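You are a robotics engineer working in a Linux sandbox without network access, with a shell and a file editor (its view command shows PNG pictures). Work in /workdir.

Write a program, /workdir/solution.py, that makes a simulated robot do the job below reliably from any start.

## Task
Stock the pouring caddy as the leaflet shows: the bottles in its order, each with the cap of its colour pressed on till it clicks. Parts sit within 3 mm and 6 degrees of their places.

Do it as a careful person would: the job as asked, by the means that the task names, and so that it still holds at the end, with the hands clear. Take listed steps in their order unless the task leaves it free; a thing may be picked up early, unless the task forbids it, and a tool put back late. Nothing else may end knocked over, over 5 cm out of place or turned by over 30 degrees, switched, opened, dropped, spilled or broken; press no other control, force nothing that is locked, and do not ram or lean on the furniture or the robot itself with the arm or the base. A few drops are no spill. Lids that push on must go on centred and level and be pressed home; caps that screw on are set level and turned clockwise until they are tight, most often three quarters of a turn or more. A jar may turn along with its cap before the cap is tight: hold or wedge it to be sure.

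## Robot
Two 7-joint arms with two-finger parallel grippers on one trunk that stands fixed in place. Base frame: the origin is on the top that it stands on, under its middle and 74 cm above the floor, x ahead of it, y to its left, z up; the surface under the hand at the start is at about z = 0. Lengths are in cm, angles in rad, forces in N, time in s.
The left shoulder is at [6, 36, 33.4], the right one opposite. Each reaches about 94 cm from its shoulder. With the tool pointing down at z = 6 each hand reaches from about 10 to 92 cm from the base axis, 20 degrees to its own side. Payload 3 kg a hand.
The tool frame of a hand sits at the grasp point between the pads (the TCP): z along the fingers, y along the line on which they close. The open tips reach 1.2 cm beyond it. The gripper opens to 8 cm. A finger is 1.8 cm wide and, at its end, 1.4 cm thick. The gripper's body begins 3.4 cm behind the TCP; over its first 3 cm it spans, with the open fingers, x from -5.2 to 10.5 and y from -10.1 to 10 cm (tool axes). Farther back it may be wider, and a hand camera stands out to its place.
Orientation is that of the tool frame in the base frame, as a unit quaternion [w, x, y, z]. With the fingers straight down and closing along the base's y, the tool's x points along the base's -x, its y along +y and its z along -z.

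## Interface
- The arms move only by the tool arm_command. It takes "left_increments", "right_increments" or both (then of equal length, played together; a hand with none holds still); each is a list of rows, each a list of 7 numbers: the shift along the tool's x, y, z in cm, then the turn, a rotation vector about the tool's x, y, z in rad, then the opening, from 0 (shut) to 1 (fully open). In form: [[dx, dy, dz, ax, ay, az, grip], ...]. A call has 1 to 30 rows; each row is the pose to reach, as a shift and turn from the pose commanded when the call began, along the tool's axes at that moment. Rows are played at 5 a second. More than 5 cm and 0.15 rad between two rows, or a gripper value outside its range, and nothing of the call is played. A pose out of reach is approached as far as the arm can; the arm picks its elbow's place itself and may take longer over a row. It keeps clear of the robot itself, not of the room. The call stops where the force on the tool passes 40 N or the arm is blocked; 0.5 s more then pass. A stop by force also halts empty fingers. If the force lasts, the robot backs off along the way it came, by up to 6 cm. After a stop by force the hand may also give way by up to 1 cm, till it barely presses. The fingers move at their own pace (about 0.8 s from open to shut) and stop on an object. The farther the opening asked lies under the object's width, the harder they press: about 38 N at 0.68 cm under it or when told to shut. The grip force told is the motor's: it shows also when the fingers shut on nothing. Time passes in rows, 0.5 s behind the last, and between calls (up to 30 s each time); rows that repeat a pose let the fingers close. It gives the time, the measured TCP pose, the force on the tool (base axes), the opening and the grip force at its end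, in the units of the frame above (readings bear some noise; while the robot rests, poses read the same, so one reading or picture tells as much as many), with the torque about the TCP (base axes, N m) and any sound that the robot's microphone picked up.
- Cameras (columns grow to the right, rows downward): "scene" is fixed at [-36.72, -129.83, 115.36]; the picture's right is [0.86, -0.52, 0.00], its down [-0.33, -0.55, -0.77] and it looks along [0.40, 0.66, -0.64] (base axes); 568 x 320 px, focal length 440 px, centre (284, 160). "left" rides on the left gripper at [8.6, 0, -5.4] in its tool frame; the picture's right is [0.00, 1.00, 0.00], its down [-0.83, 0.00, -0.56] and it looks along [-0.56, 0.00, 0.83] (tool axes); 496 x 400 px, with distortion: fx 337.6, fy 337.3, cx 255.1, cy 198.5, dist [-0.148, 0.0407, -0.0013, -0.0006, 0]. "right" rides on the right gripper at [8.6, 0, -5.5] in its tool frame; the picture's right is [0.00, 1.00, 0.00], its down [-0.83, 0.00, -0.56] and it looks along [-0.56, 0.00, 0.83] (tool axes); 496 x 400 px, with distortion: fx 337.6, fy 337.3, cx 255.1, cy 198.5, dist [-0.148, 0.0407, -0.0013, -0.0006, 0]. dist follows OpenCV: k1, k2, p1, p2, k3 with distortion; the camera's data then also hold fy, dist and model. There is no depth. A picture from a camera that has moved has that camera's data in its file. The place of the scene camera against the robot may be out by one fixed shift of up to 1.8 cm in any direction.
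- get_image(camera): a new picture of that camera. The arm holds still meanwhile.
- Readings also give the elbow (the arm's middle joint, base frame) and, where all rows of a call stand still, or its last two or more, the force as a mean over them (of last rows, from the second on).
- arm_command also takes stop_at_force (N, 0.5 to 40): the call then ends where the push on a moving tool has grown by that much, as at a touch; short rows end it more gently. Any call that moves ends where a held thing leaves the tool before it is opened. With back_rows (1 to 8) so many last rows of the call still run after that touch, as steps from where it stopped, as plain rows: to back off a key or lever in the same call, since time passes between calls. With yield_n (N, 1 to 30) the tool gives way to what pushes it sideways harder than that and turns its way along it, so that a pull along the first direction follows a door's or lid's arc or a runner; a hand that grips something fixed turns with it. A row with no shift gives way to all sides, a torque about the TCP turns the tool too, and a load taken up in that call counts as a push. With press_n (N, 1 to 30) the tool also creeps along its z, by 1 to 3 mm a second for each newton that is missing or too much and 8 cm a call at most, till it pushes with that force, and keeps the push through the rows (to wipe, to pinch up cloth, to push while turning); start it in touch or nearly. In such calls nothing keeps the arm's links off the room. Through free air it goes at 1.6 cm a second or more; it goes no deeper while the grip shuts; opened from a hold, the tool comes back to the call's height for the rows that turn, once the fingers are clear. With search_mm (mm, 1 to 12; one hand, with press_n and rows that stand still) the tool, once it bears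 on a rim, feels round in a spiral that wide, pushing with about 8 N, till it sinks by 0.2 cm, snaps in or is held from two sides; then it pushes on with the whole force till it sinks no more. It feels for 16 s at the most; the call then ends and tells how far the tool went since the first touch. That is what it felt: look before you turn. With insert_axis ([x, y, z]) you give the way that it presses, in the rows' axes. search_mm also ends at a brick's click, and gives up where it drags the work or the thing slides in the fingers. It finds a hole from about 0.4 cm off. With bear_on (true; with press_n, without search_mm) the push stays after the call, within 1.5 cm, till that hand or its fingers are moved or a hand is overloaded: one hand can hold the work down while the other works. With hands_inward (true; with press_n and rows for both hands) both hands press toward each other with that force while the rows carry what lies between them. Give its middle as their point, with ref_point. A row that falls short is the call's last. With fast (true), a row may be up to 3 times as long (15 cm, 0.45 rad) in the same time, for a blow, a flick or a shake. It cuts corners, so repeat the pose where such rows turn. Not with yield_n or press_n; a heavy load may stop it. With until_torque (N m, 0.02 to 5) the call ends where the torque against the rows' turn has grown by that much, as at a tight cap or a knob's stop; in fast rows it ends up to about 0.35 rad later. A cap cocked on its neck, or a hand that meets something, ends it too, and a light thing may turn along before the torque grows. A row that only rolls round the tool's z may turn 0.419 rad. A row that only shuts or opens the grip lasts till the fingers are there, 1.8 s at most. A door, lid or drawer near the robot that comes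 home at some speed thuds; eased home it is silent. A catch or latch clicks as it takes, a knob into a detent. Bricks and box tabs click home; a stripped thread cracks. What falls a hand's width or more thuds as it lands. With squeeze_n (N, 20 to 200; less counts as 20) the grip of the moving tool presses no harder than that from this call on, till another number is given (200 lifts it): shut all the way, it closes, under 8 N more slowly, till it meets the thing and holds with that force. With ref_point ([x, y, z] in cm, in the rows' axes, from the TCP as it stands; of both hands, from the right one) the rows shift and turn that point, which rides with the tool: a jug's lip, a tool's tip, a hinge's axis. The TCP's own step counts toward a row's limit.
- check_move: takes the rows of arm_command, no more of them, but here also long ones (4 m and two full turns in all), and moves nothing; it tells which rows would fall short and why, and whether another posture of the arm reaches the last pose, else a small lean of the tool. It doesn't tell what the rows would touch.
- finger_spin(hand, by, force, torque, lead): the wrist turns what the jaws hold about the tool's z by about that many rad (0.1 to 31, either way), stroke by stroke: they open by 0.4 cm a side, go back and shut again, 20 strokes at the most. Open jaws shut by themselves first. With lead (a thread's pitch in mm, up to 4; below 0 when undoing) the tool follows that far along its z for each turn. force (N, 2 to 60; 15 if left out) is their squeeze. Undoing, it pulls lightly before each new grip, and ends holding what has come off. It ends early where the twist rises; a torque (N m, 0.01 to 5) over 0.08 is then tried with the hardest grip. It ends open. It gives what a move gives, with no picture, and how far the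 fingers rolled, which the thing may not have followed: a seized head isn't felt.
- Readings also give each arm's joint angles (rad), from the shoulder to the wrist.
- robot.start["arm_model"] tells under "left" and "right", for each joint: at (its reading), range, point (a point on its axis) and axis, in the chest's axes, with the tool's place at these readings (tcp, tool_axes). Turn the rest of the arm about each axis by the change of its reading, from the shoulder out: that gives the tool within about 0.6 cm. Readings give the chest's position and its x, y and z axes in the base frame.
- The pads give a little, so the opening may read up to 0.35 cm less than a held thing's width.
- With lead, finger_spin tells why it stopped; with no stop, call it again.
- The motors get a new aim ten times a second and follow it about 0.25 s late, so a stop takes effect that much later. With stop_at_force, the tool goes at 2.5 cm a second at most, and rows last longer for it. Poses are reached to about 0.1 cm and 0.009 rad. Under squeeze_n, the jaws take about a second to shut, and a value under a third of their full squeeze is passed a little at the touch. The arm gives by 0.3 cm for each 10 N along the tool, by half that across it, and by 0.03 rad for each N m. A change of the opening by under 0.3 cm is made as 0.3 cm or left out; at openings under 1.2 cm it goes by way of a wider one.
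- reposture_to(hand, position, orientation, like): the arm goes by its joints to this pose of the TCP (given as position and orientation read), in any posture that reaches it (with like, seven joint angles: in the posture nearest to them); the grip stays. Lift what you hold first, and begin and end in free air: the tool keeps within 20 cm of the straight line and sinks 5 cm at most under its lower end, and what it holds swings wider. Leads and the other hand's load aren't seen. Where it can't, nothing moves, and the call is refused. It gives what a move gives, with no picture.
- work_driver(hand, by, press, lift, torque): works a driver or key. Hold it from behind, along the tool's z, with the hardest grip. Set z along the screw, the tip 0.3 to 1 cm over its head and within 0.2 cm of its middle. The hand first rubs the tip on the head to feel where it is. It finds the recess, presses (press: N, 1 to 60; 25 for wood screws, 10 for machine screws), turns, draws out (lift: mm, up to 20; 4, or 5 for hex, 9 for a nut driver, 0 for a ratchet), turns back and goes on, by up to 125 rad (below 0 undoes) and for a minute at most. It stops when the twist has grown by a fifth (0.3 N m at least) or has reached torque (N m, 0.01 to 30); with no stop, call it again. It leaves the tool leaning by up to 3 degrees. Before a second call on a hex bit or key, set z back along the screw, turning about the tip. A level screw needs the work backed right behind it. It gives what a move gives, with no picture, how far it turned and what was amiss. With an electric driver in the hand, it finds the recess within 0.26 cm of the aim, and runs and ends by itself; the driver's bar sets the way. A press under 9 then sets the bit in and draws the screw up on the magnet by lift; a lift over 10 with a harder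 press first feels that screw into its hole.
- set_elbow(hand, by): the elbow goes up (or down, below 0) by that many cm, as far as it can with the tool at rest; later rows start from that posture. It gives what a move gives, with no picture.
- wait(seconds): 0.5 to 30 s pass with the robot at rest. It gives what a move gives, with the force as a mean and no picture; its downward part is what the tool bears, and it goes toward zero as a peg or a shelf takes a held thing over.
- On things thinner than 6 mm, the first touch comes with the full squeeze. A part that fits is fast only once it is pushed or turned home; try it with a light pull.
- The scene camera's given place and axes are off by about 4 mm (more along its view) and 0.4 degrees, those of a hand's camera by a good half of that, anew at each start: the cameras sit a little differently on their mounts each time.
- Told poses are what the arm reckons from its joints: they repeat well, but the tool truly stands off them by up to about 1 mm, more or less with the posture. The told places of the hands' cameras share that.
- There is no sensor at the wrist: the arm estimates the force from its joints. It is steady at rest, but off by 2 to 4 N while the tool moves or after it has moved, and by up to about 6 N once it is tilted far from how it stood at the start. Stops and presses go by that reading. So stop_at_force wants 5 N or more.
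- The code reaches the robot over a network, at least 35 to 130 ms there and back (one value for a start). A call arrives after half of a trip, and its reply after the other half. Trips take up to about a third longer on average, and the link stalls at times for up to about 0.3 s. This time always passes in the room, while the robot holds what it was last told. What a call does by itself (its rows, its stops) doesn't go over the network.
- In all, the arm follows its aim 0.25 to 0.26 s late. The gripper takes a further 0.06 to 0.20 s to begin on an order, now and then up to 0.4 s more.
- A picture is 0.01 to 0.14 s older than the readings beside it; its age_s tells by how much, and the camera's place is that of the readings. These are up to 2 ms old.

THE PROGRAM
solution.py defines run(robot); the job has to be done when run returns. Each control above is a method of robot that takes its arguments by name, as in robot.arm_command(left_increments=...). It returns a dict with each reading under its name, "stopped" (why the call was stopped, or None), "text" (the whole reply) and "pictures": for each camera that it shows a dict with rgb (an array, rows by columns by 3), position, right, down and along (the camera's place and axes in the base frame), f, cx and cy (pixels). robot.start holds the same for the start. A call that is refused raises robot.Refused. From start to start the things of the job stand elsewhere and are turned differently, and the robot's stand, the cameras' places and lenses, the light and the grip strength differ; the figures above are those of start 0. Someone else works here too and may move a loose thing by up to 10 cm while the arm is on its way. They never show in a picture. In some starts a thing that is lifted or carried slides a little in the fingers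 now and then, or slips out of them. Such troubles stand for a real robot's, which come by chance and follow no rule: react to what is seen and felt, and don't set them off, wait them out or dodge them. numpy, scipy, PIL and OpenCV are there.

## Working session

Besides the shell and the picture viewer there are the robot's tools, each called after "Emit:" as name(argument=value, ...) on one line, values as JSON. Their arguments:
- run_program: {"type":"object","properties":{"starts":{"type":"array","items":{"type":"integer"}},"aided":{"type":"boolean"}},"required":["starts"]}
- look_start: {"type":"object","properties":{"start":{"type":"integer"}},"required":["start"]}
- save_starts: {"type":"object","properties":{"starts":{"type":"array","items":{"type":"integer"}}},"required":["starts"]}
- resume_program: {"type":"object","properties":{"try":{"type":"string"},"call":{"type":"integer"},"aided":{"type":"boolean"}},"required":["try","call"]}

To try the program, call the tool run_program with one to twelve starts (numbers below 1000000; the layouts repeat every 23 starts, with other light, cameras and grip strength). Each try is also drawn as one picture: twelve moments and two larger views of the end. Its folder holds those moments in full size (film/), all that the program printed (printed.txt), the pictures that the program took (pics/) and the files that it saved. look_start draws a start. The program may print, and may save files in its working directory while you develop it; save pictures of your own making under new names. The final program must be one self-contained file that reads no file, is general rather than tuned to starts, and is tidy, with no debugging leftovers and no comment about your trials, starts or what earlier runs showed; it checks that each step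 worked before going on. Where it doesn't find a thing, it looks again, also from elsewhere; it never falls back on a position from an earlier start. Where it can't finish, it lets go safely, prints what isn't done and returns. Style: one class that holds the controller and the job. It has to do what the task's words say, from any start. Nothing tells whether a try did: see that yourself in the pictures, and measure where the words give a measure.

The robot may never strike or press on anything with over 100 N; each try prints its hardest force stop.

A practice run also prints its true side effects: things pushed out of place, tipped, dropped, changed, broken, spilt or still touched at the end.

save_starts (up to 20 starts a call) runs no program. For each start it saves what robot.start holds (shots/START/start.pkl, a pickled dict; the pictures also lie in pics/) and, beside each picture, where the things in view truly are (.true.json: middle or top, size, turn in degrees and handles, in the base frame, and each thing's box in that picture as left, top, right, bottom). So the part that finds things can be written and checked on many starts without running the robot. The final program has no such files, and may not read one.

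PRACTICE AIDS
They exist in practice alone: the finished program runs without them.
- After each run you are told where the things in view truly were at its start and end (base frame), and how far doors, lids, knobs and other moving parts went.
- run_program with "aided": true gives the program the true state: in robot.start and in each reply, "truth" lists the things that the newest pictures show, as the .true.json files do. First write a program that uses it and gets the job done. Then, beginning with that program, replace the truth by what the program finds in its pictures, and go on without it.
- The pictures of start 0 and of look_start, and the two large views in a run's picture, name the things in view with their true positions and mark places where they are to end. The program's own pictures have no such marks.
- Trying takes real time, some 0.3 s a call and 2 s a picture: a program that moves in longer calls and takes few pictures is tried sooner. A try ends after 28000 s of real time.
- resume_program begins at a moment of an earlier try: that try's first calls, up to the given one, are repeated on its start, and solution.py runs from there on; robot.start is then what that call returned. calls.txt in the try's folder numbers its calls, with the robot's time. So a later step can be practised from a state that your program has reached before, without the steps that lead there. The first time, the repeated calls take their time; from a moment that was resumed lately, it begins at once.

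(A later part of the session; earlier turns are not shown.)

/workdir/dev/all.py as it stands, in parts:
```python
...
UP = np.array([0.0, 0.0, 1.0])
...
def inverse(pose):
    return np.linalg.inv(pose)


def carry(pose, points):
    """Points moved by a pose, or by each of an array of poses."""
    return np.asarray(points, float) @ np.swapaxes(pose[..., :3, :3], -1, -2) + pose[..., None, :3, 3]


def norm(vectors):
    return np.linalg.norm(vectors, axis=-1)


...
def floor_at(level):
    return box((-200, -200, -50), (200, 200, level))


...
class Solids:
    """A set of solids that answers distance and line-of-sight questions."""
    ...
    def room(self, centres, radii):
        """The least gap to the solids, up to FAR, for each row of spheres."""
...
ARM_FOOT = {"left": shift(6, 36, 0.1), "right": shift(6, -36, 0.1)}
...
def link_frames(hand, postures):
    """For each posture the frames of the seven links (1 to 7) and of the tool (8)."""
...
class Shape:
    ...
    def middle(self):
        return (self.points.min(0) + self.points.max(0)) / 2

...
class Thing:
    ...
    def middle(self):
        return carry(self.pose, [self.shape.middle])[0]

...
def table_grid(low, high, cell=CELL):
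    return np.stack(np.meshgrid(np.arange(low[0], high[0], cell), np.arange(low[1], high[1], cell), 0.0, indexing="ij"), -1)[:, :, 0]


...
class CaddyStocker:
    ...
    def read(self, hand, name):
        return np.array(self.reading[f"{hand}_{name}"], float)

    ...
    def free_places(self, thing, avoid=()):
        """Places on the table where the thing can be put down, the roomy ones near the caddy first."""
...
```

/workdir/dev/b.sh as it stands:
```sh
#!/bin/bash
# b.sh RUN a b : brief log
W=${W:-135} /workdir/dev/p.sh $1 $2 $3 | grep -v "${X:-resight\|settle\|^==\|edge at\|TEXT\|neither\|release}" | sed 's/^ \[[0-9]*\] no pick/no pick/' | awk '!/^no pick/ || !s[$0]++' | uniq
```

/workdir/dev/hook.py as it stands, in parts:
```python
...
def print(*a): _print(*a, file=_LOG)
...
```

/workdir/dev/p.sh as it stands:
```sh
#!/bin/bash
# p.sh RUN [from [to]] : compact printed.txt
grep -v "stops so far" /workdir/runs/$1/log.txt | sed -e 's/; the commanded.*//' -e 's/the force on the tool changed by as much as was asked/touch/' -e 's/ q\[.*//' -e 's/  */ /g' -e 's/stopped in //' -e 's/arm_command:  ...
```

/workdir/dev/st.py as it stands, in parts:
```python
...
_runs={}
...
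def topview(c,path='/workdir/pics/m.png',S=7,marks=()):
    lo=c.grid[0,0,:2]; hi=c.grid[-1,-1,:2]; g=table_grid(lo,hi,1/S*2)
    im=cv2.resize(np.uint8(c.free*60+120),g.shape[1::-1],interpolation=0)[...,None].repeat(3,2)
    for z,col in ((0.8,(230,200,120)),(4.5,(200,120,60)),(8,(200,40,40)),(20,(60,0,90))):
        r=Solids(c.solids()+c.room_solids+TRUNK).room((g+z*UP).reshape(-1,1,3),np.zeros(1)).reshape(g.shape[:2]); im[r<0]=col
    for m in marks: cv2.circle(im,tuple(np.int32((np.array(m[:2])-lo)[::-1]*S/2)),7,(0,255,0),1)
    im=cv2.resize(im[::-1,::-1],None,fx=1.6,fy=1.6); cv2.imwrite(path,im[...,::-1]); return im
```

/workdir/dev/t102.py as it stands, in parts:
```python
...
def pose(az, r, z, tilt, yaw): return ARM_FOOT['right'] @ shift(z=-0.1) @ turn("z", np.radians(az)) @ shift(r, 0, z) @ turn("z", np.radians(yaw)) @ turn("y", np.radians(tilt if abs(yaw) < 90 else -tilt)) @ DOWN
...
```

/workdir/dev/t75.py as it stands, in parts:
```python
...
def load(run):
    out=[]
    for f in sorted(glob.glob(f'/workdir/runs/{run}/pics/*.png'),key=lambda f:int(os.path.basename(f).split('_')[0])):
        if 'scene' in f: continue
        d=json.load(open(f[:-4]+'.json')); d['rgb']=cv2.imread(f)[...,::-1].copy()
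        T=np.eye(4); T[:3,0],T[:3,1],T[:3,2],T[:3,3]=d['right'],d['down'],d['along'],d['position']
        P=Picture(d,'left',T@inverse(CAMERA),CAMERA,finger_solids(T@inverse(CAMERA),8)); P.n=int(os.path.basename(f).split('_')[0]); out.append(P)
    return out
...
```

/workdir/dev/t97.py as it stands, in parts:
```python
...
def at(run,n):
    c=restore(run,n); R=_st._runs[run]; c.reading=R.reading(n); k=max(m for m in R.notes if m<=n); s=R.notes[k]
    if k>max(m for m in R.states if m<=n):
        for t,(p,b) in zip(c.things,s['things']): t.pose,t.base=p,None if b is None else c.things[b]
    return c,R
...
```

```bash
cd /workdir; sed -n '/^def sight_fallen/,$p' src/40_vision.py; sed -n '/^def follow/,$p' src/20_arms.py
```

```text
def sight_fallen(thing, pictures, grid, solids, alike, doubted):
    """The best sighting of a thing that may have gone from its pose to anywhere on the grid; the doubted poses count less."""
    shape, rng = thing.shape, np.random.default_rng(0)

    def judge(pose, reach, is_level=False):
        guess = replace(thing, pose=pose)
        score, pose = fit(guess, pictures, solids, *((sliding(guess, reach),) if is_level else tumbling(guess, reach)))
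        probes = carry(pose, shape.probes)
        shown = np.array([picture.shows(probes, solids, alike) for picture in pictures])
        fill = np.sum(shown * [sample(colour_mask(picture, thing.colour), picture.project(probes)) for picture in pictures])
        score *= fill / max(shown.sum(), 1.8 * len(probes)) * shown.mean(1).max()
        score *= 0.7 ** sum(apart(shape, pose, other) < 1 for other in doubted)
        return Fit(score / (1 + (misfit(shape, pose[None], solids)[0] / 0.8) ** 2), pose)

    pool = [judge(pose, 0.4) for pose in tumbled_poses(thing, pictures, grid, solids, alike)]
    pool += [judge(pose, 0.6, True) for rest in shape.rests for level in SURFACES
             for pose in likely_poses(thing, shift(z=level) @ rest, pictures, grid, solids, alike, 2)]
    if thing.pose is not None:
        pool += [judge(shift(z=level - carry(thing.pose, shape.points)[:, 2].min()) @ thing.pose, 0.6, True) for level in SURFACES]
    for reach in (0.6, 0.5, 0.4, 0.3, 0.15):
        leaders = []
        for _, pose in sorted(pool, key=lambda sighting: -sighting.score):
            if len(leaders) < 12 * reach and all(apart(shape, pose, leader) > 1.2 for leader in leaders):
                leaders.append(pose)
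        for pose in leaders:
            spread, axes = tumbling(replace(thing, pose=pose), reach)
            nudges = motion(rng.normal(size=(5, 6)) * spread * np.linspace(0, 2, 5)[:, None])
            pool += [judge(laid_down(shape, pose), reach, True)] + [judge(nudged, reach) for nudged in axes @ nudges @ inverse(axes) @ pose]
    score, pose = best_of(pool)
    level = best_of(judge(laid_down(shape, pose), reach, True) for reach in (0.15, 0.4))
    return Fit(score, level.pose if level.score > np.interp(apart(shape, pose, level.pose), (0.5, 2), (0.6, 1)) * score else pose)


def openness(picture, thing, solids):
    """Above 0 if the picture has a mouth where the thing's should be, below if it has a closed face; 0 if it does not show that side."""
    _, rim, inside, shade = thing.shape.mouth
    points = carry(thing.pose, np.vstack([rim, inside]))
    if unit(picture.eye - points.mean(0)) @ unit(points.mean(0) - thing.middle) < 0.35 or picture.shows(points, solids).mean() < 0.9:
        return 0.0
    brightness = picture.tones(points)[:, 2]
    return np.percentile(brightness[:len(rim)], 30) - (np.median(brightness[len(rim):]) if len(inside) else 0) - shade


def sides(right, left):
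    """Solids for what may stand beside the stretch of table that has been seen."""
    return [box((CLEAR_AHEAD, left, 0), (200, 200, 200)), box((-100, max(left + 15, CLEAR_ASIDE), 0), (200, 200, 200)),
            box((CLEAR_AHEAD, -200, 0), (200, right, 200)), box((-100, -200, 0), (200, min(right - 15, -CLEAR_ASIDE), 200))]


def chart_table(pictures, grid, solids):
    """From where the table's wood shows: its free cells, and solids for the walls and for strange things."""
    wood = colour_map(pictures, "wood", grid, 0, [solid._replace(pad=1.5) for solid in solids])
    speck = disc(9)
    low, high = np.percentile(grid[ndimage.binary_opening(wood > 0.5, speck)], (0.05, 99.95), axis=0)
    table = ((grid >= low) & (grid <= high)).all(-1)
    labels, count = ndimage.label(ndimage.binary_opening(table & (wood < 0.5), speck))
    room = [box((high[0], -200, 0), (200, 200, 200)), *sides(low[1], high[1])]
    for label in range(1, count + 1):
        middle, size, degrees = cv2.minAreaRect(np.float32(grid[labels == label][:, :2]))
        if (labels == label).sum() * CELL ** 2 > 15:
            room.append(Solid(shift(*middle, 3) @ turn("z", np.radians(degrees)), np.array([*size, 6]) / 2, False, 0.7))
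    return table & np.isfinite(wood) & (labels == 0), room


def follow(hand, postures, legs):
    """For each posture those through which the tool reaches its pose of each leg in turn, and how many legs it can follow."""
    path, sound = [], []
    for goals in legs:
        for _ in range(2):
            frames = link_frames(hand, postures)
            tools = frames[:, 8]
            error = np.c_[(goals - tools)[:, :3, 3] / 100, np.cross(tools[:, :3, :3], goals[:, :3, :3], axis=1).sum(2) / 2]
            axes = frames[:, 1:8, :3, 2] * JOINT_SIGN[:, None] * np.linalg.det(MIRROR[hand])
            levers = np.dstack([np.cross(axes, tools[:, None, :3, 3] - frames[:, 1:8, :3, 3]) / 100, axes])
            step = (levers @ np.linalg.solve(np.swapaxes(levers, 1, 2) @ levers + 1e-4 * np.eye(6), error[..., None]))[..., 0]
            postures = postures + step
        path.append(postures)
        sound.append((np.abs(step).max(1) < 0.02) & (limit_room(postures).min(1) > 0.03))
    return np.stack(path, axis=1), np.cumprod(sound, axis=0).sum(0)


def advance(origins, targets, spare):
    """The share of the way from each origin to its target over which there is room to spare."""
    steps = np.ceil(np.abs(targets - origins).max(1) / 0.035).clip(1)
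    done, going = np.zeros(len(steps)), np.arange(len(steps))
    while len(going):
        shares = np.minimum((done[going, None] + np.arange(1, 5)) / steps[going, None], 1)
        ahead = origins[going, None] + shares[..., None] * (targets - origins)[going, None]
        gains = np.cumprod(spare(ahead.reshape(-1, 7)).reshape(-1, 4) >= 0, axis=1).sum(1)
        done[going] += gains
        going = going[(gains == 4) & (done[going] < steps[going])]
    return np.minimum(done / steps, 1)


def straighten(points, spare):
    """A chain of postures without those that can be left out."""
    if len(points) < 3:
        return points
    shares = advance(np.tile(points[0], (len(points) - 2, 1)), np.array(points[2:]), spare)
    return points[:1] + straighten(points[np.flatnonzero(np.r_[1, shares] == 1)[-1] + 1:], spare)


def join(ends, vias, spare):
    """A chain of postures between the two ends, or None: from both, trails grow toward ever new vias until they meet at one."""
    if advance(ends[:1], ends[1:], spare) == 1:
        return list(ends)
    trees = [[[end]] for end in ends]
    for stage in range(1, 21):
        tips = [np.array([trail[-1] for trail in trails]) for trails in trees]
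        targets, arrivals = vias(stage, tips), []
        for trails, own in zip(trees, tips):
            nearest = norm(targets[:, None] - own).argmin(1)
            ways, shares = targets - own[nearest], advance(own[nearest], targets, spare)
            arrivals.append([trails[index] if share == 1 else None for index, share in zip(nearest, shares)])
            trails += [trails[index] + [own[index] + (share if share == 1 else 0.8 * share) * way]
                       for index, share, way in zip(nearest, shares, ways) if share * norm(way) > 0.15]
        for target, there, back in zip(targets, *arrivals):
            if there and back:
                return straighten(there + [target] + back[::-1], spare)
    return None
```

```bash
cd /workdir; cat dev/t97.py; grep -n "^def \|^class \|^[A-Z_, ]* = " src/40_vision.py | cut -c1-170
```

```text
"route failures: t97.py"
from st import *
import st as _st
def at(run,n):
    c=restore(run,n); R=_st._runs[run]; c.reading=R.reading(n); k=max(m for m in R.notes if m<=n); s=R.notes[k]
    if k>max(m for m in R.states if m<=n):
        for t,(p,b) in zip(c.things,s['things']): t.pose,t.base=p,None if b is None else c.things[b]
    return c,R
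def hold(c,idx,hand,R,n):
    k=min(m for m in R.notes if m>n and R.notes[m]['load']); l=R.notes[k]['load']; c.load=Load(c.things[l[0]],l[1],Grip(*l[2])); c.load.thing.pose=None; c.opening[hand]=0
def explain(c,hand,goal):
    start=c.posture(hand); sp=c.spheres(hand); sc=c.scene(hand,c.posture(OTHER[hand]),0)
    print('start',start,'other',c.posture(OTHER[hand]))
    path=np.linspace(start,goal,13); F=link_frames(hand,path)
    print('outer',outer_room(F,sp,sc[0]).round(1)); print('inner',(2*inner_room(F,sp,sc[1])).round(1)); print('floor',arm_room(hand,path,sp,Solids([floor_at(CRUISE-1.5)])).round(1))
    print('tcp',F[:,8,:3,3].round(0).tolist())
if __name__=='__main__':
    c,R=at('029_start71',644); explain(c,'left',np.array([0.86,-0.33,-0.37,2.76,-0.13,1.04,0.09]))
    print([ (s.pose[:3,3].round(0),s.half.round(0)) for s in c.room_solids])
    c,R=at('029_start78',924); hold(c,17,'left',R,924); explain(c,'left',np.array([0.51,0.19,-1.47,2.72,-2.69,-0.45,1.31]))
4:WOOD = np.array([0.17, -0.29, 5.1])
7:COLOURS = {
14:MUTED = ("white", "black", "brown")
16:WOODS = {"wood": ((0, 0), 0.12, -0.9), "birch": ((0.04, -0.02), 0.16, -1.2)}
17:CELL = 0.4  # Side of a cell in maps of the table.
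18:CLEAR_AHEAD, CLEAR_ASIDE = 49, 102  # Where nothing has been seen, furniture is assumed from this far on.
19:TRUST = 0.35  # What edges count without the colour, for a thing that is expected there.
23:def tones_of(rgb):
28:def ramp(values, middle, width):
32:def likeness(tones, colour):
49:def sample(image, pixels):
57:class Picture:
104:def disc(size):
108:def table_grid(low, high, cell=CELL):
112:def outline(picture, thing, solids):
136:def edge_profiles(picture, thing, points, normals, parts, span):
158:def fit(thing, pictures, solids, spread, axes=np.eye(4)):
192:def sight(thing, pictures, solids, spread, axes=np.eye(4), trust=0.0):
200:def best_of(sightings):
204:def clearest(expected, *others):
210:def sliding(thing, reach):
216:def tumbling(thing, reach):
224:def colour_mask(picture, colour):
238:def colour_map(pictures, colour, grid, height, solids, alike=(), views=1):
252:def best_footprints(votes, grid, corners, angles, count):
266:def likely_poses(thing, rest, pictures, grid, solids, alike, count):
275:def misfit(shape, poses, solids):
282:def tumbled_poses(thing, pictures, grid, solids, alike):
310:def laid_down(shape, pose):
320:def apart(shape, pose, other):
325:def sight_fallen(thing, pictures, grid, solids, alike, doubted):
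358:def openness(picture, thing, solids):
368:def sides(right, left):
374:def chart_table(pictures, grid, solids):
```

```bash
cd /workdir/dev; export OMP_NUM_THREADS=1 OPENBLAS_NUM_THREADS=1; cat st.py | head -30; cat > t111.py <<'E'
"carry paths and their hazard"
from t97 import *
import sys,re,os
def carries(run):
    d=glob.glob(f'/workdir/runs/{run}')[0]; D=pickle.load(open(d+'/rec.pkl','rb')); log=D['log']
    L=open(d+'/log.txt').read().split('\n'); out=[]
    for l in L:
        m=re.match(r' +\[ *(\d+)\] +pick ([a-z ]+?) \[.*\] +(left|right)',l)
        if m: last=(m.group(2),m.group(3))
        m=re.match(r' +\[ *(\d+)\] +put (\w+)',l)
        if m:
            n=int(m.group(1)); h=last[1]; Q=[[r for _,_,r in log[:n+1] if isinstance(r,dict) and h+'_joint angles' in r][-1][h+'_joint angles']]; t=0
            for i in range(n+1,len(log)):
                nm,k,r=log[i]
                if nm=='wait': break
                if isinstance(r,dict) and (k.get('hand')==h or h+'_increments' in k): Q.append(r[h+'_joint angles']); t+=r['clock']-log[i-1][2]['clock'] if isinstance(log[i-1][2],dict) else 0
            if len(Q)>1:
                Q=np.array(Q); P=link_frames(h,np.vstack([np.linspace(a,b,20) for a,b in zip(Q,Q[1:])]))[:,8,:3,3]
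                out.append(dict(n=n,name=last[0],hand=h,kind=m.group(2),P=P,t=t,Q=Q))
    return out
def hazard(c):
    G=table_grid((-40,-160),(110,160),1.0); p=G.reshape(-1,3)
    low,high=c.grid[c.free].min(0),c.grid[c.free].max(0)
    H=np.zeros(len(p))
    st=Solids(c.room_solids[5:]+[floor_at(-50)]).room(p[:,None]+UP,np.zeros(1))
    H[st<4]=0.4; H[st<0]=0.7
    H[p[:,0]>69]=0.5
    l=carry(inverse(c.leaflet.pose),p); H[(l[:,0]>3)&(np.abs(l[:,1])<23)]=0.9
    for f in ARM_FOOT.values(): H[norm((p-f[:3,3])[:,:2])<11]=0.8
    H[(p[:,0]<4)&(np.abs(p[:,1])<45)]=0.5
    H[(p[:,0]<-6)|(p[:,1]>high[1])&(high[1]<c.grid[...,1].max()-1)|(p[:,1]<low[1])&(low[1]>c.grid[...,1].min()+1)]=1
    k=carry(inverse(c.caddy.pose),p); H[(np.abs(k[:,0])<18)&(np.abs(k[:,1])<7.5)]=0.08
    return G,H.reshape(G.shape[:2])
rng=np.random.default_rng(0); A=rng.uniform(0,2*np.pi,400); Dn=rng.gamma(3,0.7/3,400)
def risk(G,H,P):
    w=norm(np.diff(P,axis=0))+1e-6; P=P[1:]
    e=P[:,None,:2]+P[:,None,2:]*Dn[:,None]*np.c_[np.cos(A),np.sin(A)]
    ij=np.clip(np.round(e-G[0,0,:2]).astype(int),0,np.array(H.shape)-1)
    return (H[ij[...,0],ij[...,1]].mean(1)*w).sum()/w.sum()
if __name__=='__main__':
    rows=[]
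    for d in sorted(glob.glob('/workdir/runs/03[36]_start*')):
        run=os.path.basename(d); C=carries(run); c,R=at(run,C[1]['n']); G,H=hazard(c); _st._runs.clear()
        for k in C:
            P=k['P']; S=np.linspace(P[0],P[-1],30); Lw=S.copy(); Lw[:,2]=np.minimum(S[:,2],np.maximum(7,S[-1,2]-0.5*norm((S-S[-1])[:,:2])))
            rows.append((k['name'].split()[-1],k['kind'],norm(np.diff(P,axis=0)).sum(),norm(P[0]-P[-1]),P[:,2].mean(),P[:,2].max(),k['t'],risk(G,H,P),risk(G,H,S),risk(G,H,Lw),risk(G,H,P[:2]+[[0,0,0],[0,0,.1]]),risk(G,H,P[-2:]+[[0,0,0],[0,0,.1]])))
        print(run,c.caddy.middle.round(0),c.leaflet.pose[:2,3].round(0),c.grid[c.free].min(0)[:2],c.grid[c.free].max(0)[:2])
    for key in sorted({r[:2] for r in rows}):
        a=np.array([r[2:] for r in rows if r[:2]==key]); print(key,len(a),a.mean(0)[:5].round(0),a.mean(0)[5:].round(3))
E
python3 t111.py
```

```text
"restore(RUN, n): controller as it was at the last step start <= n"
from v import *
import time
_runs={}
def restore(run,n):
    R=_runs.get(run) or _runs.setdefault(run,Run(run)); n=max(k for k in R.states if k<=n); st=R.states[n]
    c=CaddyStocker(type('R',(),dict(start=st['reading']))); T=c.things
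    for t,(pose,base) in zip(T,st['things']): t.pose,t.base=pose,None if base is None else T[base]
    c.mount,c.wood,c.opening=st['mount'],st['wood'],dict(st['opening'])
    c.done,c.last_seen={T[i] for i in st['done']},{T[i]:replace(T[i],pose=v if v.ndim>1 else shift(*v-T[i].shape.middle)) for i,v in st['last_seen'].items()}
    c.room_solids=[Solid(*s) for s in st['room']]; c.grid=table_grid(st['grid'][0],st['grid'][1]+CELL/2)
    c.free=np.unpackbits(st['free'])[:c.grid[...,0].size].reshape(c.grid.shape[:2]).astype(bool)
    c.pad_views={h:[Picture({**st['data'],'rgb':np.zeros((400,496,3),np.uint8)},'left',np.eye(4),CAMERA,[])]*5 for h in HANDS}
    return c
def show(r): return r and f"{r.hand} lean {np.degrees(lean(r.pose@r.grip.pose@DOWN)):.0f} w{r.grip.width} cost {r.cost:.1f} q{r.posture}"
def topview(c,path='/workdir/pics/m.png',S=7,marks=()):
    lo=c.grid[0,0,:2]; hi=c.grid[-1,-1,:2]; g=table_grid(lo,hi,1/S*2)
    im=cv2.resize(np.uint8(c.free*60+120),g.shape[1::-1],interpolation=0)[...,None].repeat(3,2)
    for z,col in ((0.8,(230,200,120)),(4.5,(200,120,60)),(8,(200,40,40)),(20,(60,0,90))):
        r=Solids(c.solids()+c.room_solids+TRUNK).room((g+z*UP).reshape(-1,1,3),np.zeros(1)).reshape(g.shape[:2]); im[r<0]=col
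    for m in marks: cv2.circle(im,tuple(np.int32((np.array(m[:2])-lo)[::-1]*S/2)),7,(0,255,0),1)
    im=cv2.resize(im[::-1,::-1],None,fx=1.6,fy=1.6); cv2.imwrite(path,im[...,::-1]); return imTraceback (most recent call last):
  File "/workdir/dev/t111.py", line 43, in <module>
    run=os.path.basename(d); C=carries(run); c,R=at(run,C[1]['n']); G,H=hazard(c); _st._runs.clear()
                                                                                   ^^^
NameError: name '_st' is not defined
```

```bash
cd /workdir/dev; export OMP_NUM_THREADS=1 OPENBLAS_NUM_THREADS=1; sed -i 's/^import sys,re,os/import sys,re,os\nimport st as _st/' t111.py; python3 t111.py
```

```text
033_start139 [31. -1.  2.] [54. -3.] [ -6.   -70.37] [74.8  56.83]
033_start140 [31. 48.  2.] [54. 47.] [ -6.   -21.85] [ 75.2  106.95]
033_start141 [31. 37.  2.] [51. 38.] [ -6.   -33.19] [74.8  96.81]
033_start143 [19. 10.  2.] [54.  7.] [ -6.   -60.59] [74.8  66.61]
033_start144 [31. 17.  2.] [54. 12.] [ -6.   -53.06] [74.8  76.94]
033_start145 [29. 14.  2.] [54. 17.] [ -6.   -55.81] [74.8  76.59]
033_start146 [22.  8.  2.] [54.  7.] [ -6.   -61.53] [74.8  66.87]
033_start147 [26. 50.  2.] [48. 52.] [ -6.   -20.01] [ 69.6  106.79]
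033_start148 [29. 12.  2.] [51. 18.] [ -6.   -57.81] [74.8  76.99]
033_start149 [31. -7.  2.] [54. -3.] [ -6.   -76.31] [74.8  56.89]
033_start150 [31. 17.  2.] [53. 12.] [ -6.   -53.06] [74.4  76.54]
033_start151 [31. 18.  2.] [54. 17.] [ -6.   -51.99] [74.4  76.81]
036_start152 [ 31. -18.   2.] [ 54. -14.] [ -6.   -88.01] [74.8  46.79]
036_start153 [ 31. -10.   2.] [ 53. -13.] [ -6.   -79.79] [74.8  47.01]Traceback (most recent call last):
  File "/workdir/dev/t111.py", line 44, in <module>
    run=os.path.basename(d); C=carries(run); c,R=at(run,C[1]['n']); G,H=hazard(c); _st._runs.clear()
                               ~~~~~~~^^^^^
  File "/workdir/dev/t111.py", line 17, in carries
    if isinstance(r,dict) and (k.get('hand')==h or h+'_increments' in k): Q.append(r[h+'_joint angles']); t+=r['clock']-log[i-1][2]['clock'] if isinstance(log[i-1][2],dict) else 0
                                                                                                                        ~~~~~~~~~~~^^^^^^^^^
KeyError: 'clock'
```

```bash
cd /workdir/dev; export OMP_NUM_THREADS=1 OPENBLAS_NUM_THREADS=1; sed -i "s/if isinstance(log\[i-1\]\[2\],dict) else 0/if isinstance(log[i-1][2],dict) and 'clock' in log[i-1][2] else 0/" t111.py; python3 t111.py | grep -v "^033"
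```

```text
036_start152 [ 31. -18.   2.] [ 54. -14.] [ -6.   -88.01] [74.8  46.79]
036_start153 [ 31. -10.   2.] [ 53. -13.] [ -6.   -79.79] [74.8  47.01]
036_start154 [32. -2.  2.] [52. -6.] [ -6.   -72.17] [74.8  56.63]
036_start155 [31. 27.  2.] [54. 27.] [ -6.  -43.2] [74.8 86.8]
036_start156 [30.  5.  2.] [54. 12.] [ -6.   -64.54] [74.4  66.66]
036_start157 [31. 17.  2.] [54. 17.] [ -6.   -53.55] [74.8  76.85]
036_start158 [31.  7.  2.] [51. 11.] [ -6.   -62.98] [74.8  67.02]
036_start159 [31. 42.  2.] [53. 42.] [ -6.  -24.4] [ 74.8 101.6]
036_start160 [31. 47.  2.] [54. 47.] [ -6.   -23.02] [ 74.8  106.58]
036_start161 [ 31. -14.   2.] [ 53. -14.] [ -6.   -83.65] [74.8  46.75]
036_start162 [31. -1.  2.] [54. -4.] [ -6.   -72.58] [74.8  56.62]
036_start163 [31. 48.  2.] [54. 47.] [ -6.   -16.65] [ 74.8  106.55]
('bottle', 'seat') 145 [37. 31. 23. 25.  4.] [0.11 0.09 0.05 0.11 0.09]
('canvas', 'seat') 29 [35. 22. 17. 19.  5.] [0.06 0.04 0.04 0.06 0.06]
('canvas', 'stopover') 1 [113.  38.  28.  54.  18.] [0.21 0.01 0.   0.08 0.  ]
('cap', 'seat') 146 [58. 40. 20. 26.  6.] [0.11 0.04 0.03 0.04 0.06]
('cap', 'stopover') 156 [62. 45. 18. 23.  7.] [0.12 0.05 0.03 0.06 0.05]
('cup', 'seat') 55 [63. 37. 21. 26.  7.] [0.1  0.07 0.05 0.07 0.07]
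('cup', 'stopover') 3 [74. 55. 22. 30. 13.] [0.15 0.06 0.04 0.09 0.11]
('divider', 'seat') 46 [30. 20. 21. 24.  4.] [0.11 0.08 0.05 0.15 0.07]
('stirrer', 'seat') 59 [28. 20. 27. 29.  3.] [0.13 0.1  0.07 0.17 0.1 ]
('stirrer', 'stopover') 1 [87. 78. 19. 22.  9.] [0.19 0.04 0.02 0.02 0.15]
('strainer', 'seat') 24 [53. 31. 21. 24.  6.] [0.1  0.07 0.04 0.09 0.07]
('strainer', 'stopover') 1 [24. 23. 21. 23.  6.] [0.08 0.07 0.03 0.13 0.09]
```

```bash
cd /workdir; for r in 036_start152 036_start157 036_start160; do X="resight\|settle\|^==\|edge at\|TEXT\|neither\|release\|STOP\|aim\|HEARD\|face\|locate" dev/b.sh $r 200 620 | grep -A1 "pick.*cap" | grep -v "^--" | cut -c1-90; echo; done
```

```text
 [203] pick green cap [39.43 -47.98 0.85] right lean 0 w1.7 cost 5.2
 [212] put stopover [38.85 15.14 0.85] cost 8.4
 [224] pick green cap [38. 15.99 0.85] right lean 45 w1.7 cost 4.0
 [234] put seat [34.2 -4.07 9.1 ] cost 5.8
 [260] pick red cap [21.84 -44.91 0.85] right lean 0 w1.7 cost 13.1
 [277] put stopover [38.85 15.14 0.85] cost 8.8
 [290] pick red cap [38. 15.99 0.85] right lean 45 w1.7 cost 3.9
 [300] put seat [34.53 -9.46 9.1 ] cost 6.2
 [320] pick yellow cap [50.83 -21.03 0.85] right lean 0 w1.7 cost 5.3
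 [330] put stopover [38.85 15.14 0.85] cost 8.1
 [341] pick yellow cap [38. 15.99 0.85] right lean 45 w1.7 cost 4.7
 [351] put seat [35.08 -15.04 9.1 ] cost 5.8
 [373] pick purple cap [17.44 -19.38 0.85] left lean 0 w1.7 cost 8.9
 [382] put stopover [37.15 16.84 0.85] cost 7.4
 [401] pick purple cap [38.19 16.06 0.85] right lean 45 w1.7 cost 4.0
 [411] put seat [35.44 -20.31 9.1 ] cost 5.6
 [439] pick orange cap [18.57 -13.21 0.85] left lean 0 w1.7 cost 4.8
 [448] put stopover [36.8 15.99 0.85] cost 7.6
 [460] pick orange cap [38. 15.99 0.85] left lean 45 w1.7 cost 3.7
 [470] put seat [35.53 -25.59 9.1 ] cost 5.6
 [497] pick blue cap [42.99 -29.54 0.85] right lean 15 w2.8 cost 8.6
 [506] put stopover [37.15 15.14 0.85] cost 10.6
 [530] pick blue cap [37.86 16.02 0.85] left lean 45 w1.7 cost 4.5
 [544] put seat [36.17 -31.01 9.1 ] cost 6.7

 [213] pick green cap [34. 66.45 0.85] left lean 45 w1.7 cost 3.7
 [223] put seat [34.52 30.34 9.1 ] cost 5.8
 [243] pick red cap [8.71 -4.35 0.85] left lean 32 w1.7 cost 6.1
 [252] put stopover [33.15 67.29 0.85] cost 8.3
 [264] pick red cap [34. 66.45 0.85] left lean 45 w1.7 cost 4.3
 [276] put seat [34.62 24.95 9.1 ] cost 6.4
 [301] pick yellow cap [49.17 8.64 0.85] left lean 32 w1.7 cost 6.7
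 [303] REFUSED reposture_to it found no way there; nothing moved
 [331] pick yellow cap [34. 66.45 0.85] left lean 45 w1.7 cost 4.2
 [342] put seat [34.94 19.47 9.1 ] cost 6.7
 [358] pick purple cap [14.62 8.28 0.85] right lean 0 w1.7 cost 5.8
 [376] put stopover [58.85 -34.4 0.85] cost 9.5
 [389] pick purple cap [58. -33.55 0.85] right lean 45 w1.7 cost 4.6
 [400] put seat [34.93 14.02 9.1 ] cost 6.4
 [417] pick orange cap [40. -30.05 0.85] right lean 32 w1.7 cost 3.6
 [426] put stopover [58.85 -34.4 0.85] cost 8.6
 [438] pick orange cap [58. -33.55 0.85] right lean 45 w1.7 cost 4.4
 [450] put seat [35.12 8.59 9.1 ] cost 5.6
 [472] pick blue cap [18.28 12.53 0.85] right lean 0 w1.7 cost 4.6
 [483] put stopover [58. -34.75 0.85] cost 7.5
 [495] pick blue cap [58. -33.55 0.85] right lean 45 w1.7 cost 3.8
 [505] put seat [35.18 3.28 9.1 ] cost 5.4

 [315] pick green cap [29.24 22.49 0.85] right lean 0 w1.7 cost 5.8
 [336] put stopover [62.85 13.82 0.85] cost 8.3
 [348] pick green cap [62. 12.98 0.85] left lean 45 w1.7 cost 4.5
 [365] put seat [35.34 60.63 9.1 ] cost 5.4
 [392] pick red cap [9.08 23.93 0.85] left lean 53 w2.8 cost 13.8
 [409] put stopover [31.2 92.98 0.85] cost 10.5
 [439] pick red cap [31. 92.82 0.85] left lean 45 w1.7 cost 3.8
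 [449] put seat [35.33 55.23 9.1 ] cost 7.0
 [463] pick yellow cap [16.92 43.12 0.85] left lean 28 w2.8 cost 27.0
yellow cap: row 5 (left hand): touch
 [476] pick yellow cap [16.85 42.92 0.85] left lean 14 w7.1 cost 27.2
 [487] put stopover [28.8 92.98 0.85] cost 13.4
 [519] pick yellow cap [30.54 92.9 0.85] left lean 45 w1.7 cost 4.2
 [529] put seat [35.33 49.56 9.1 ] cost 6.9
 [550] pick purple cap [43.97 22.04 0.85] left lean 45 w1.7 cost 5.6
 [559] put seat [35.3 44.16 9.1 ] cost 6.9
 [589] pick orange cap [37.97 19.79 0.85] right lean 0 w1.7 cost 4.8
 [598] put stopover [62. 14.18 0.85] cost 9.7
 [610] pick orange cap [62. 12.98 0.85] right lean 45 w1.7 cost 4.1
 [620] put seat [35.42 38.77 9.1 ] cost 5.8
```

```bash
cd /workdir/dev; export OMP_NUM_THREADS=1 OPENBLAS_NUM_THREADS=1; cat > /tmp/a.py <<'E'
from t111 import *
ims=[]
for run,n in (('036_start157',243),('036_start160',392),('036_start152',320),('036_start158',426)):
    c,R=at(run,n); C=[k for k in carries(run) if 'cap' in k['name']]
    im=topview(c,S=4,marks=c.free_places(c.stock[7])).copy(); hi=c.grid[-1,-1,:2]
    for k in C: cv2.polylines(im,[np.int32((hi-k['P'][:,:2])[:,::-1]*3.2)],False,(0,0,255) if k['kind']=='seat' else (0,120,0),1)
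    ims.append(cv2.resize(im,(640,392)))
cv2.imwrite('/workdir/pics/m.png',np.vstack([np.hstack(ims[:2]),np.hstack(ims[2:])])[...,::-1])
E
PYTHONPATH=. python3 /tmp/a.py; sed -n '/^def colour_map/,/^def best_foot/p' ../src/40_vision.py
```

```text
def colour_map(pictures, colour, grid, height, solids, alike=(), views=1):
    """How like the colour the pictures show the grid's points, raised to a height: less in too few views, nan in none."""
    points = grid + height * UP
    coarse = points[::2, ::2].reshape(-1, 3)
    total, seen = np.zeros((2, *grid.shape[:2]), np.float32)
    for picture in pictures:
        shown = picture.shows(coarse, solids, alike).reshape(points[::2, ::2].shape[:2])
        shown = shown.repeat(2, 0).repeat(2, 1)[:grid.shape[0], :grid.shape[1]]
        if shown.any():
            total[shown] += sample(colour_mask(picture, colour), picture.project(points[shown]))
            seen += shown
    return total / np.where(seen, np.maximum(seen, views), np.nan)


def best_footprints(votes, grid, corners, angles, count):Traceback (most recent call last):
  File "/tmp/a.py", line 1, in <module>
    from t111 import *
  File "/workdir/dev/t111.py", line 2, in <module>
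    from t97 import *
  File "/workdir/dev/t97.py", line 2, in <module>
    from st import *
  File "/workdir/dev/st.py", line 2, in <module>
    from v import *
  File "/workdir/dev/v.py", line 2, in <module>
    from lib import *
  File "/workdir/dev/lib.py", line 2, in <module>
    from data import *
  File "/workdir/dev/data.py", line 2, in <module>
    from rec import *
  File "/workdir/dev/rec.py", line 1, in <module>
    import pickle,sys,numpy as np,cv2
ModuleNotFoundError: No module named 'cv2'
```

View /workdir/pics/m.png

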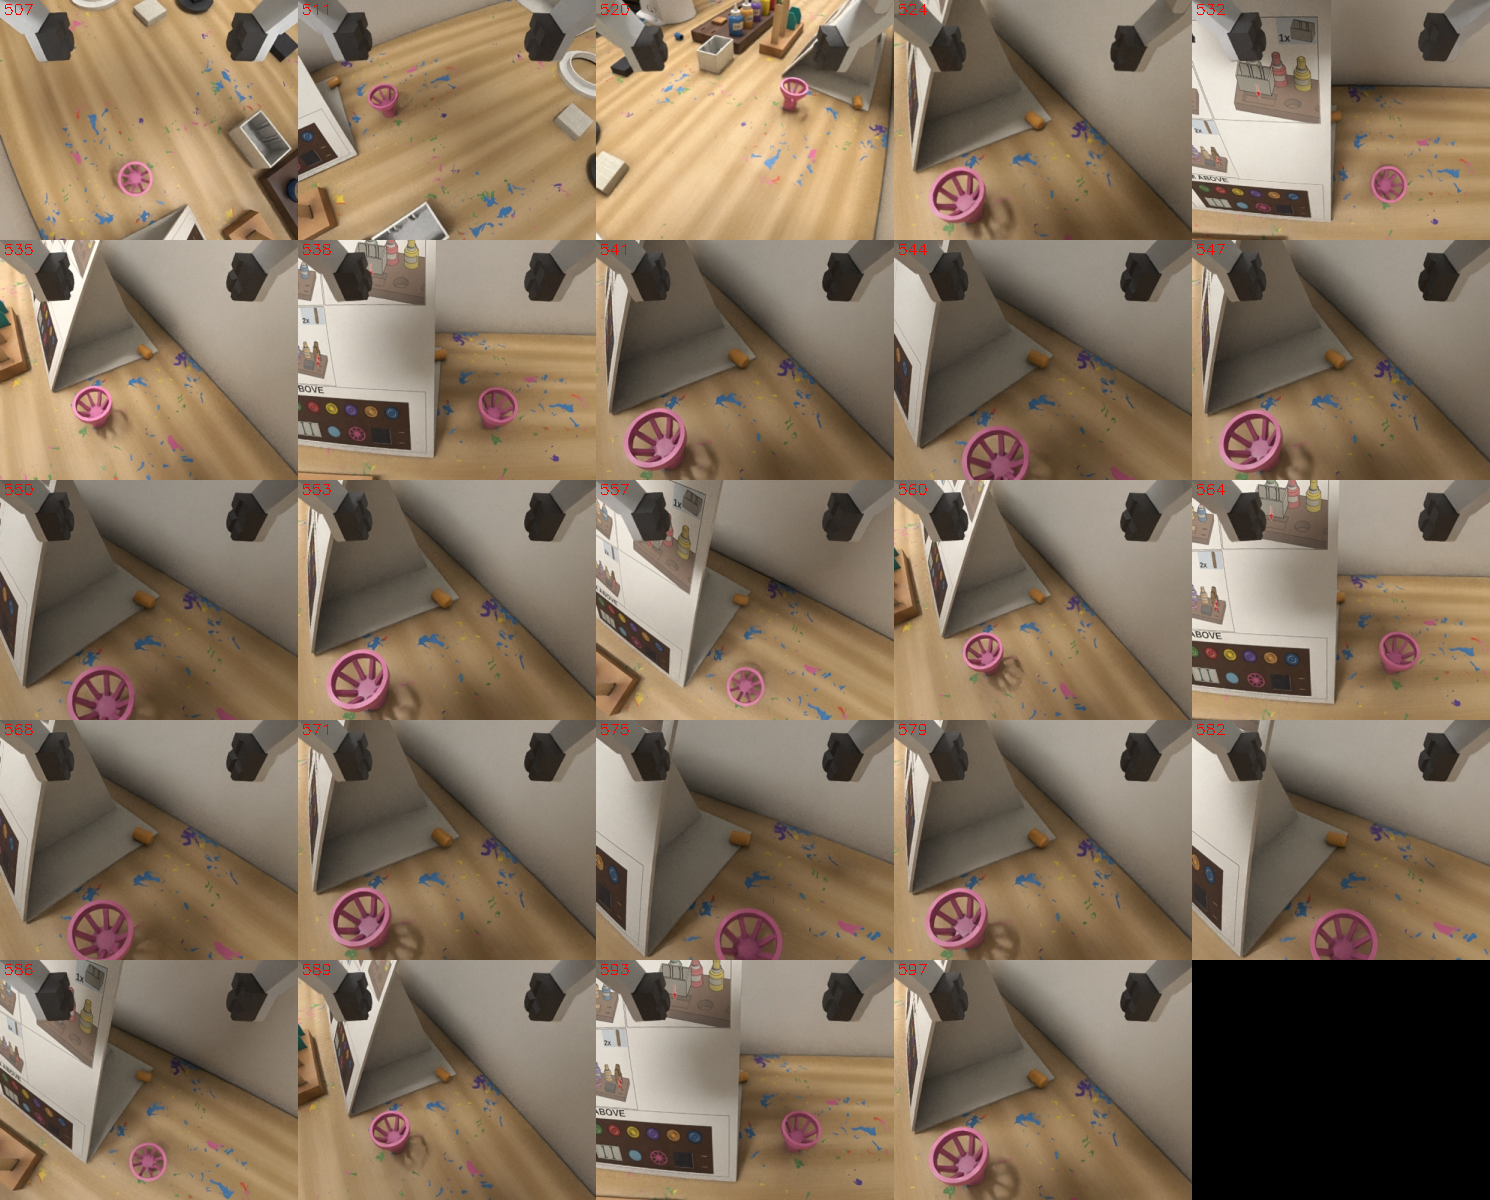

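```bash
cd /workdir/dev; export OMP_NUM_THREADS=1 OPENBLAS_NUM_THREADS=1; PYTHONPATH=.:$PYTHONPATH python3 /tmp/a.py && echo ok
```

```text
ok
```

View /workdir/pics/m.png

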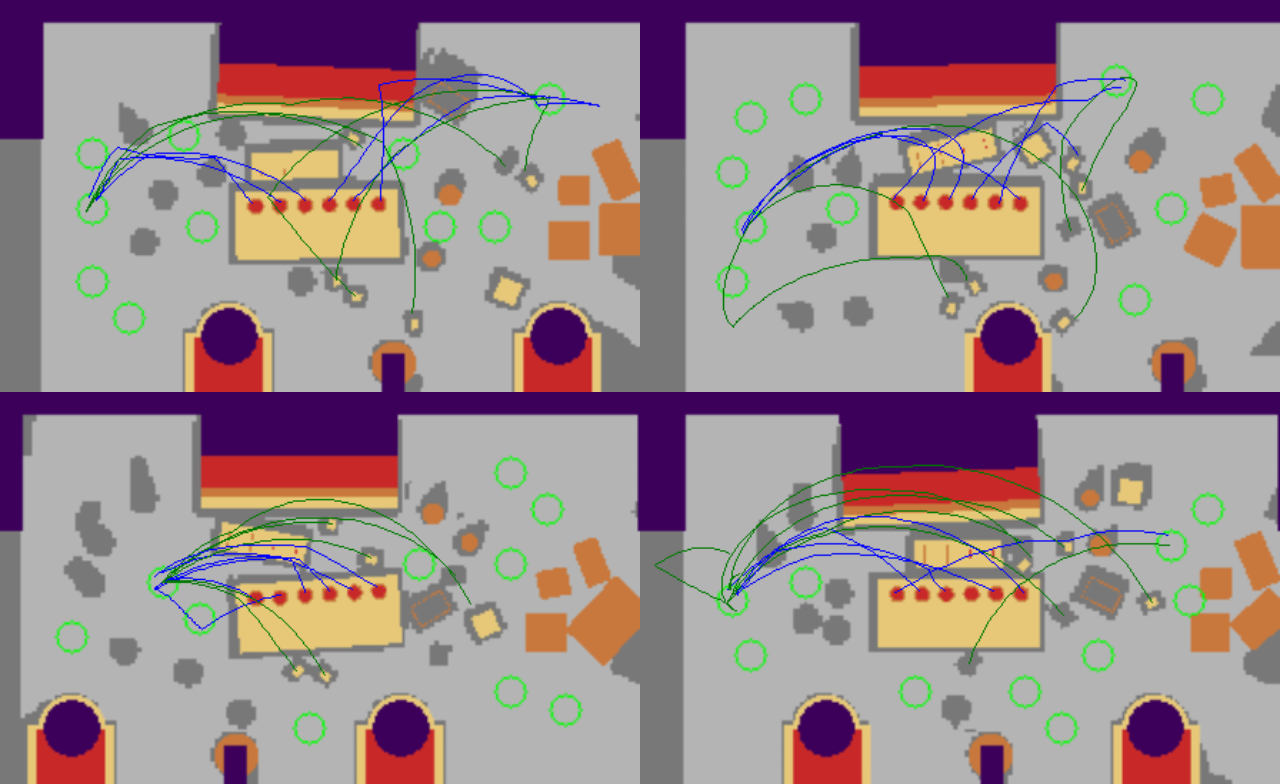

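```bash
cd /workdir/dev; export OMP_NUM_THREADS=1 OPENBLAS_NUM_THREADS=1; grep -n "route\|free_places\|chart_table\|swing" hook.py | cut -c1-160; cat ed.py; sed -n '/^class Picture/,/^def disc/p' ../src/40_vision.py | sed -n '/def shows/,/^    def [a-z]*(self/p' | head -14; sed -n '/^def posture_cost/,/^def follow/p' ../src/20_arms.py
```

```text
def sub(p, old, new, count=1):
    p='/workdir/src/'+p; s=open(p).read(); assert old in s, (p, old[:60]); open(p,'w').write(s.replace(old,new,count))
def cut(p, a, b, new):
    p='/workdir/src/'+p; s=open(p).read(); i=s.index(a); j=s.index(b,i) if b else len(s); open(p,'w').write(s[:i]+new+s[j:])
    def shows(self, points, solids=(), alike=()):
        """Which points are in the frame, not hidden by the robot or by the solids, and not in front of those alike in colour."""
        pixels = self.project(points)
        shown = ((pixels > 3) & (pixels < np.array(np.shape(self.data["rgb"])[1::-1]) - 4)).all(1)
        for hiders, grow, beyond in ((self.robot, 0.15, 0), (solids, -0.07, 0), (alike, 0.1, 1)):
            if len(hiders) and shown.any():
                shown[shown] = ~Solids(hiders).hide(self.eye, points[shown] + beyond * (points[shown] - self.eye), grow)
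        return shown

    def tones(self, points):
def posture_cost(postures, start):
    """Low for postures that are near the start, far from the limits and not contorted."""
    return (0.5 * np.abs(postures - start).max(-1) + 1.5 * np.exp(-limit_room(postures) / 0.12).sum(-1)
            + np.abs(postures) @ (0.05, 0.1, 0.25, 0, 0.15, 0, 0))


def follow(hand, postures, legs):
```

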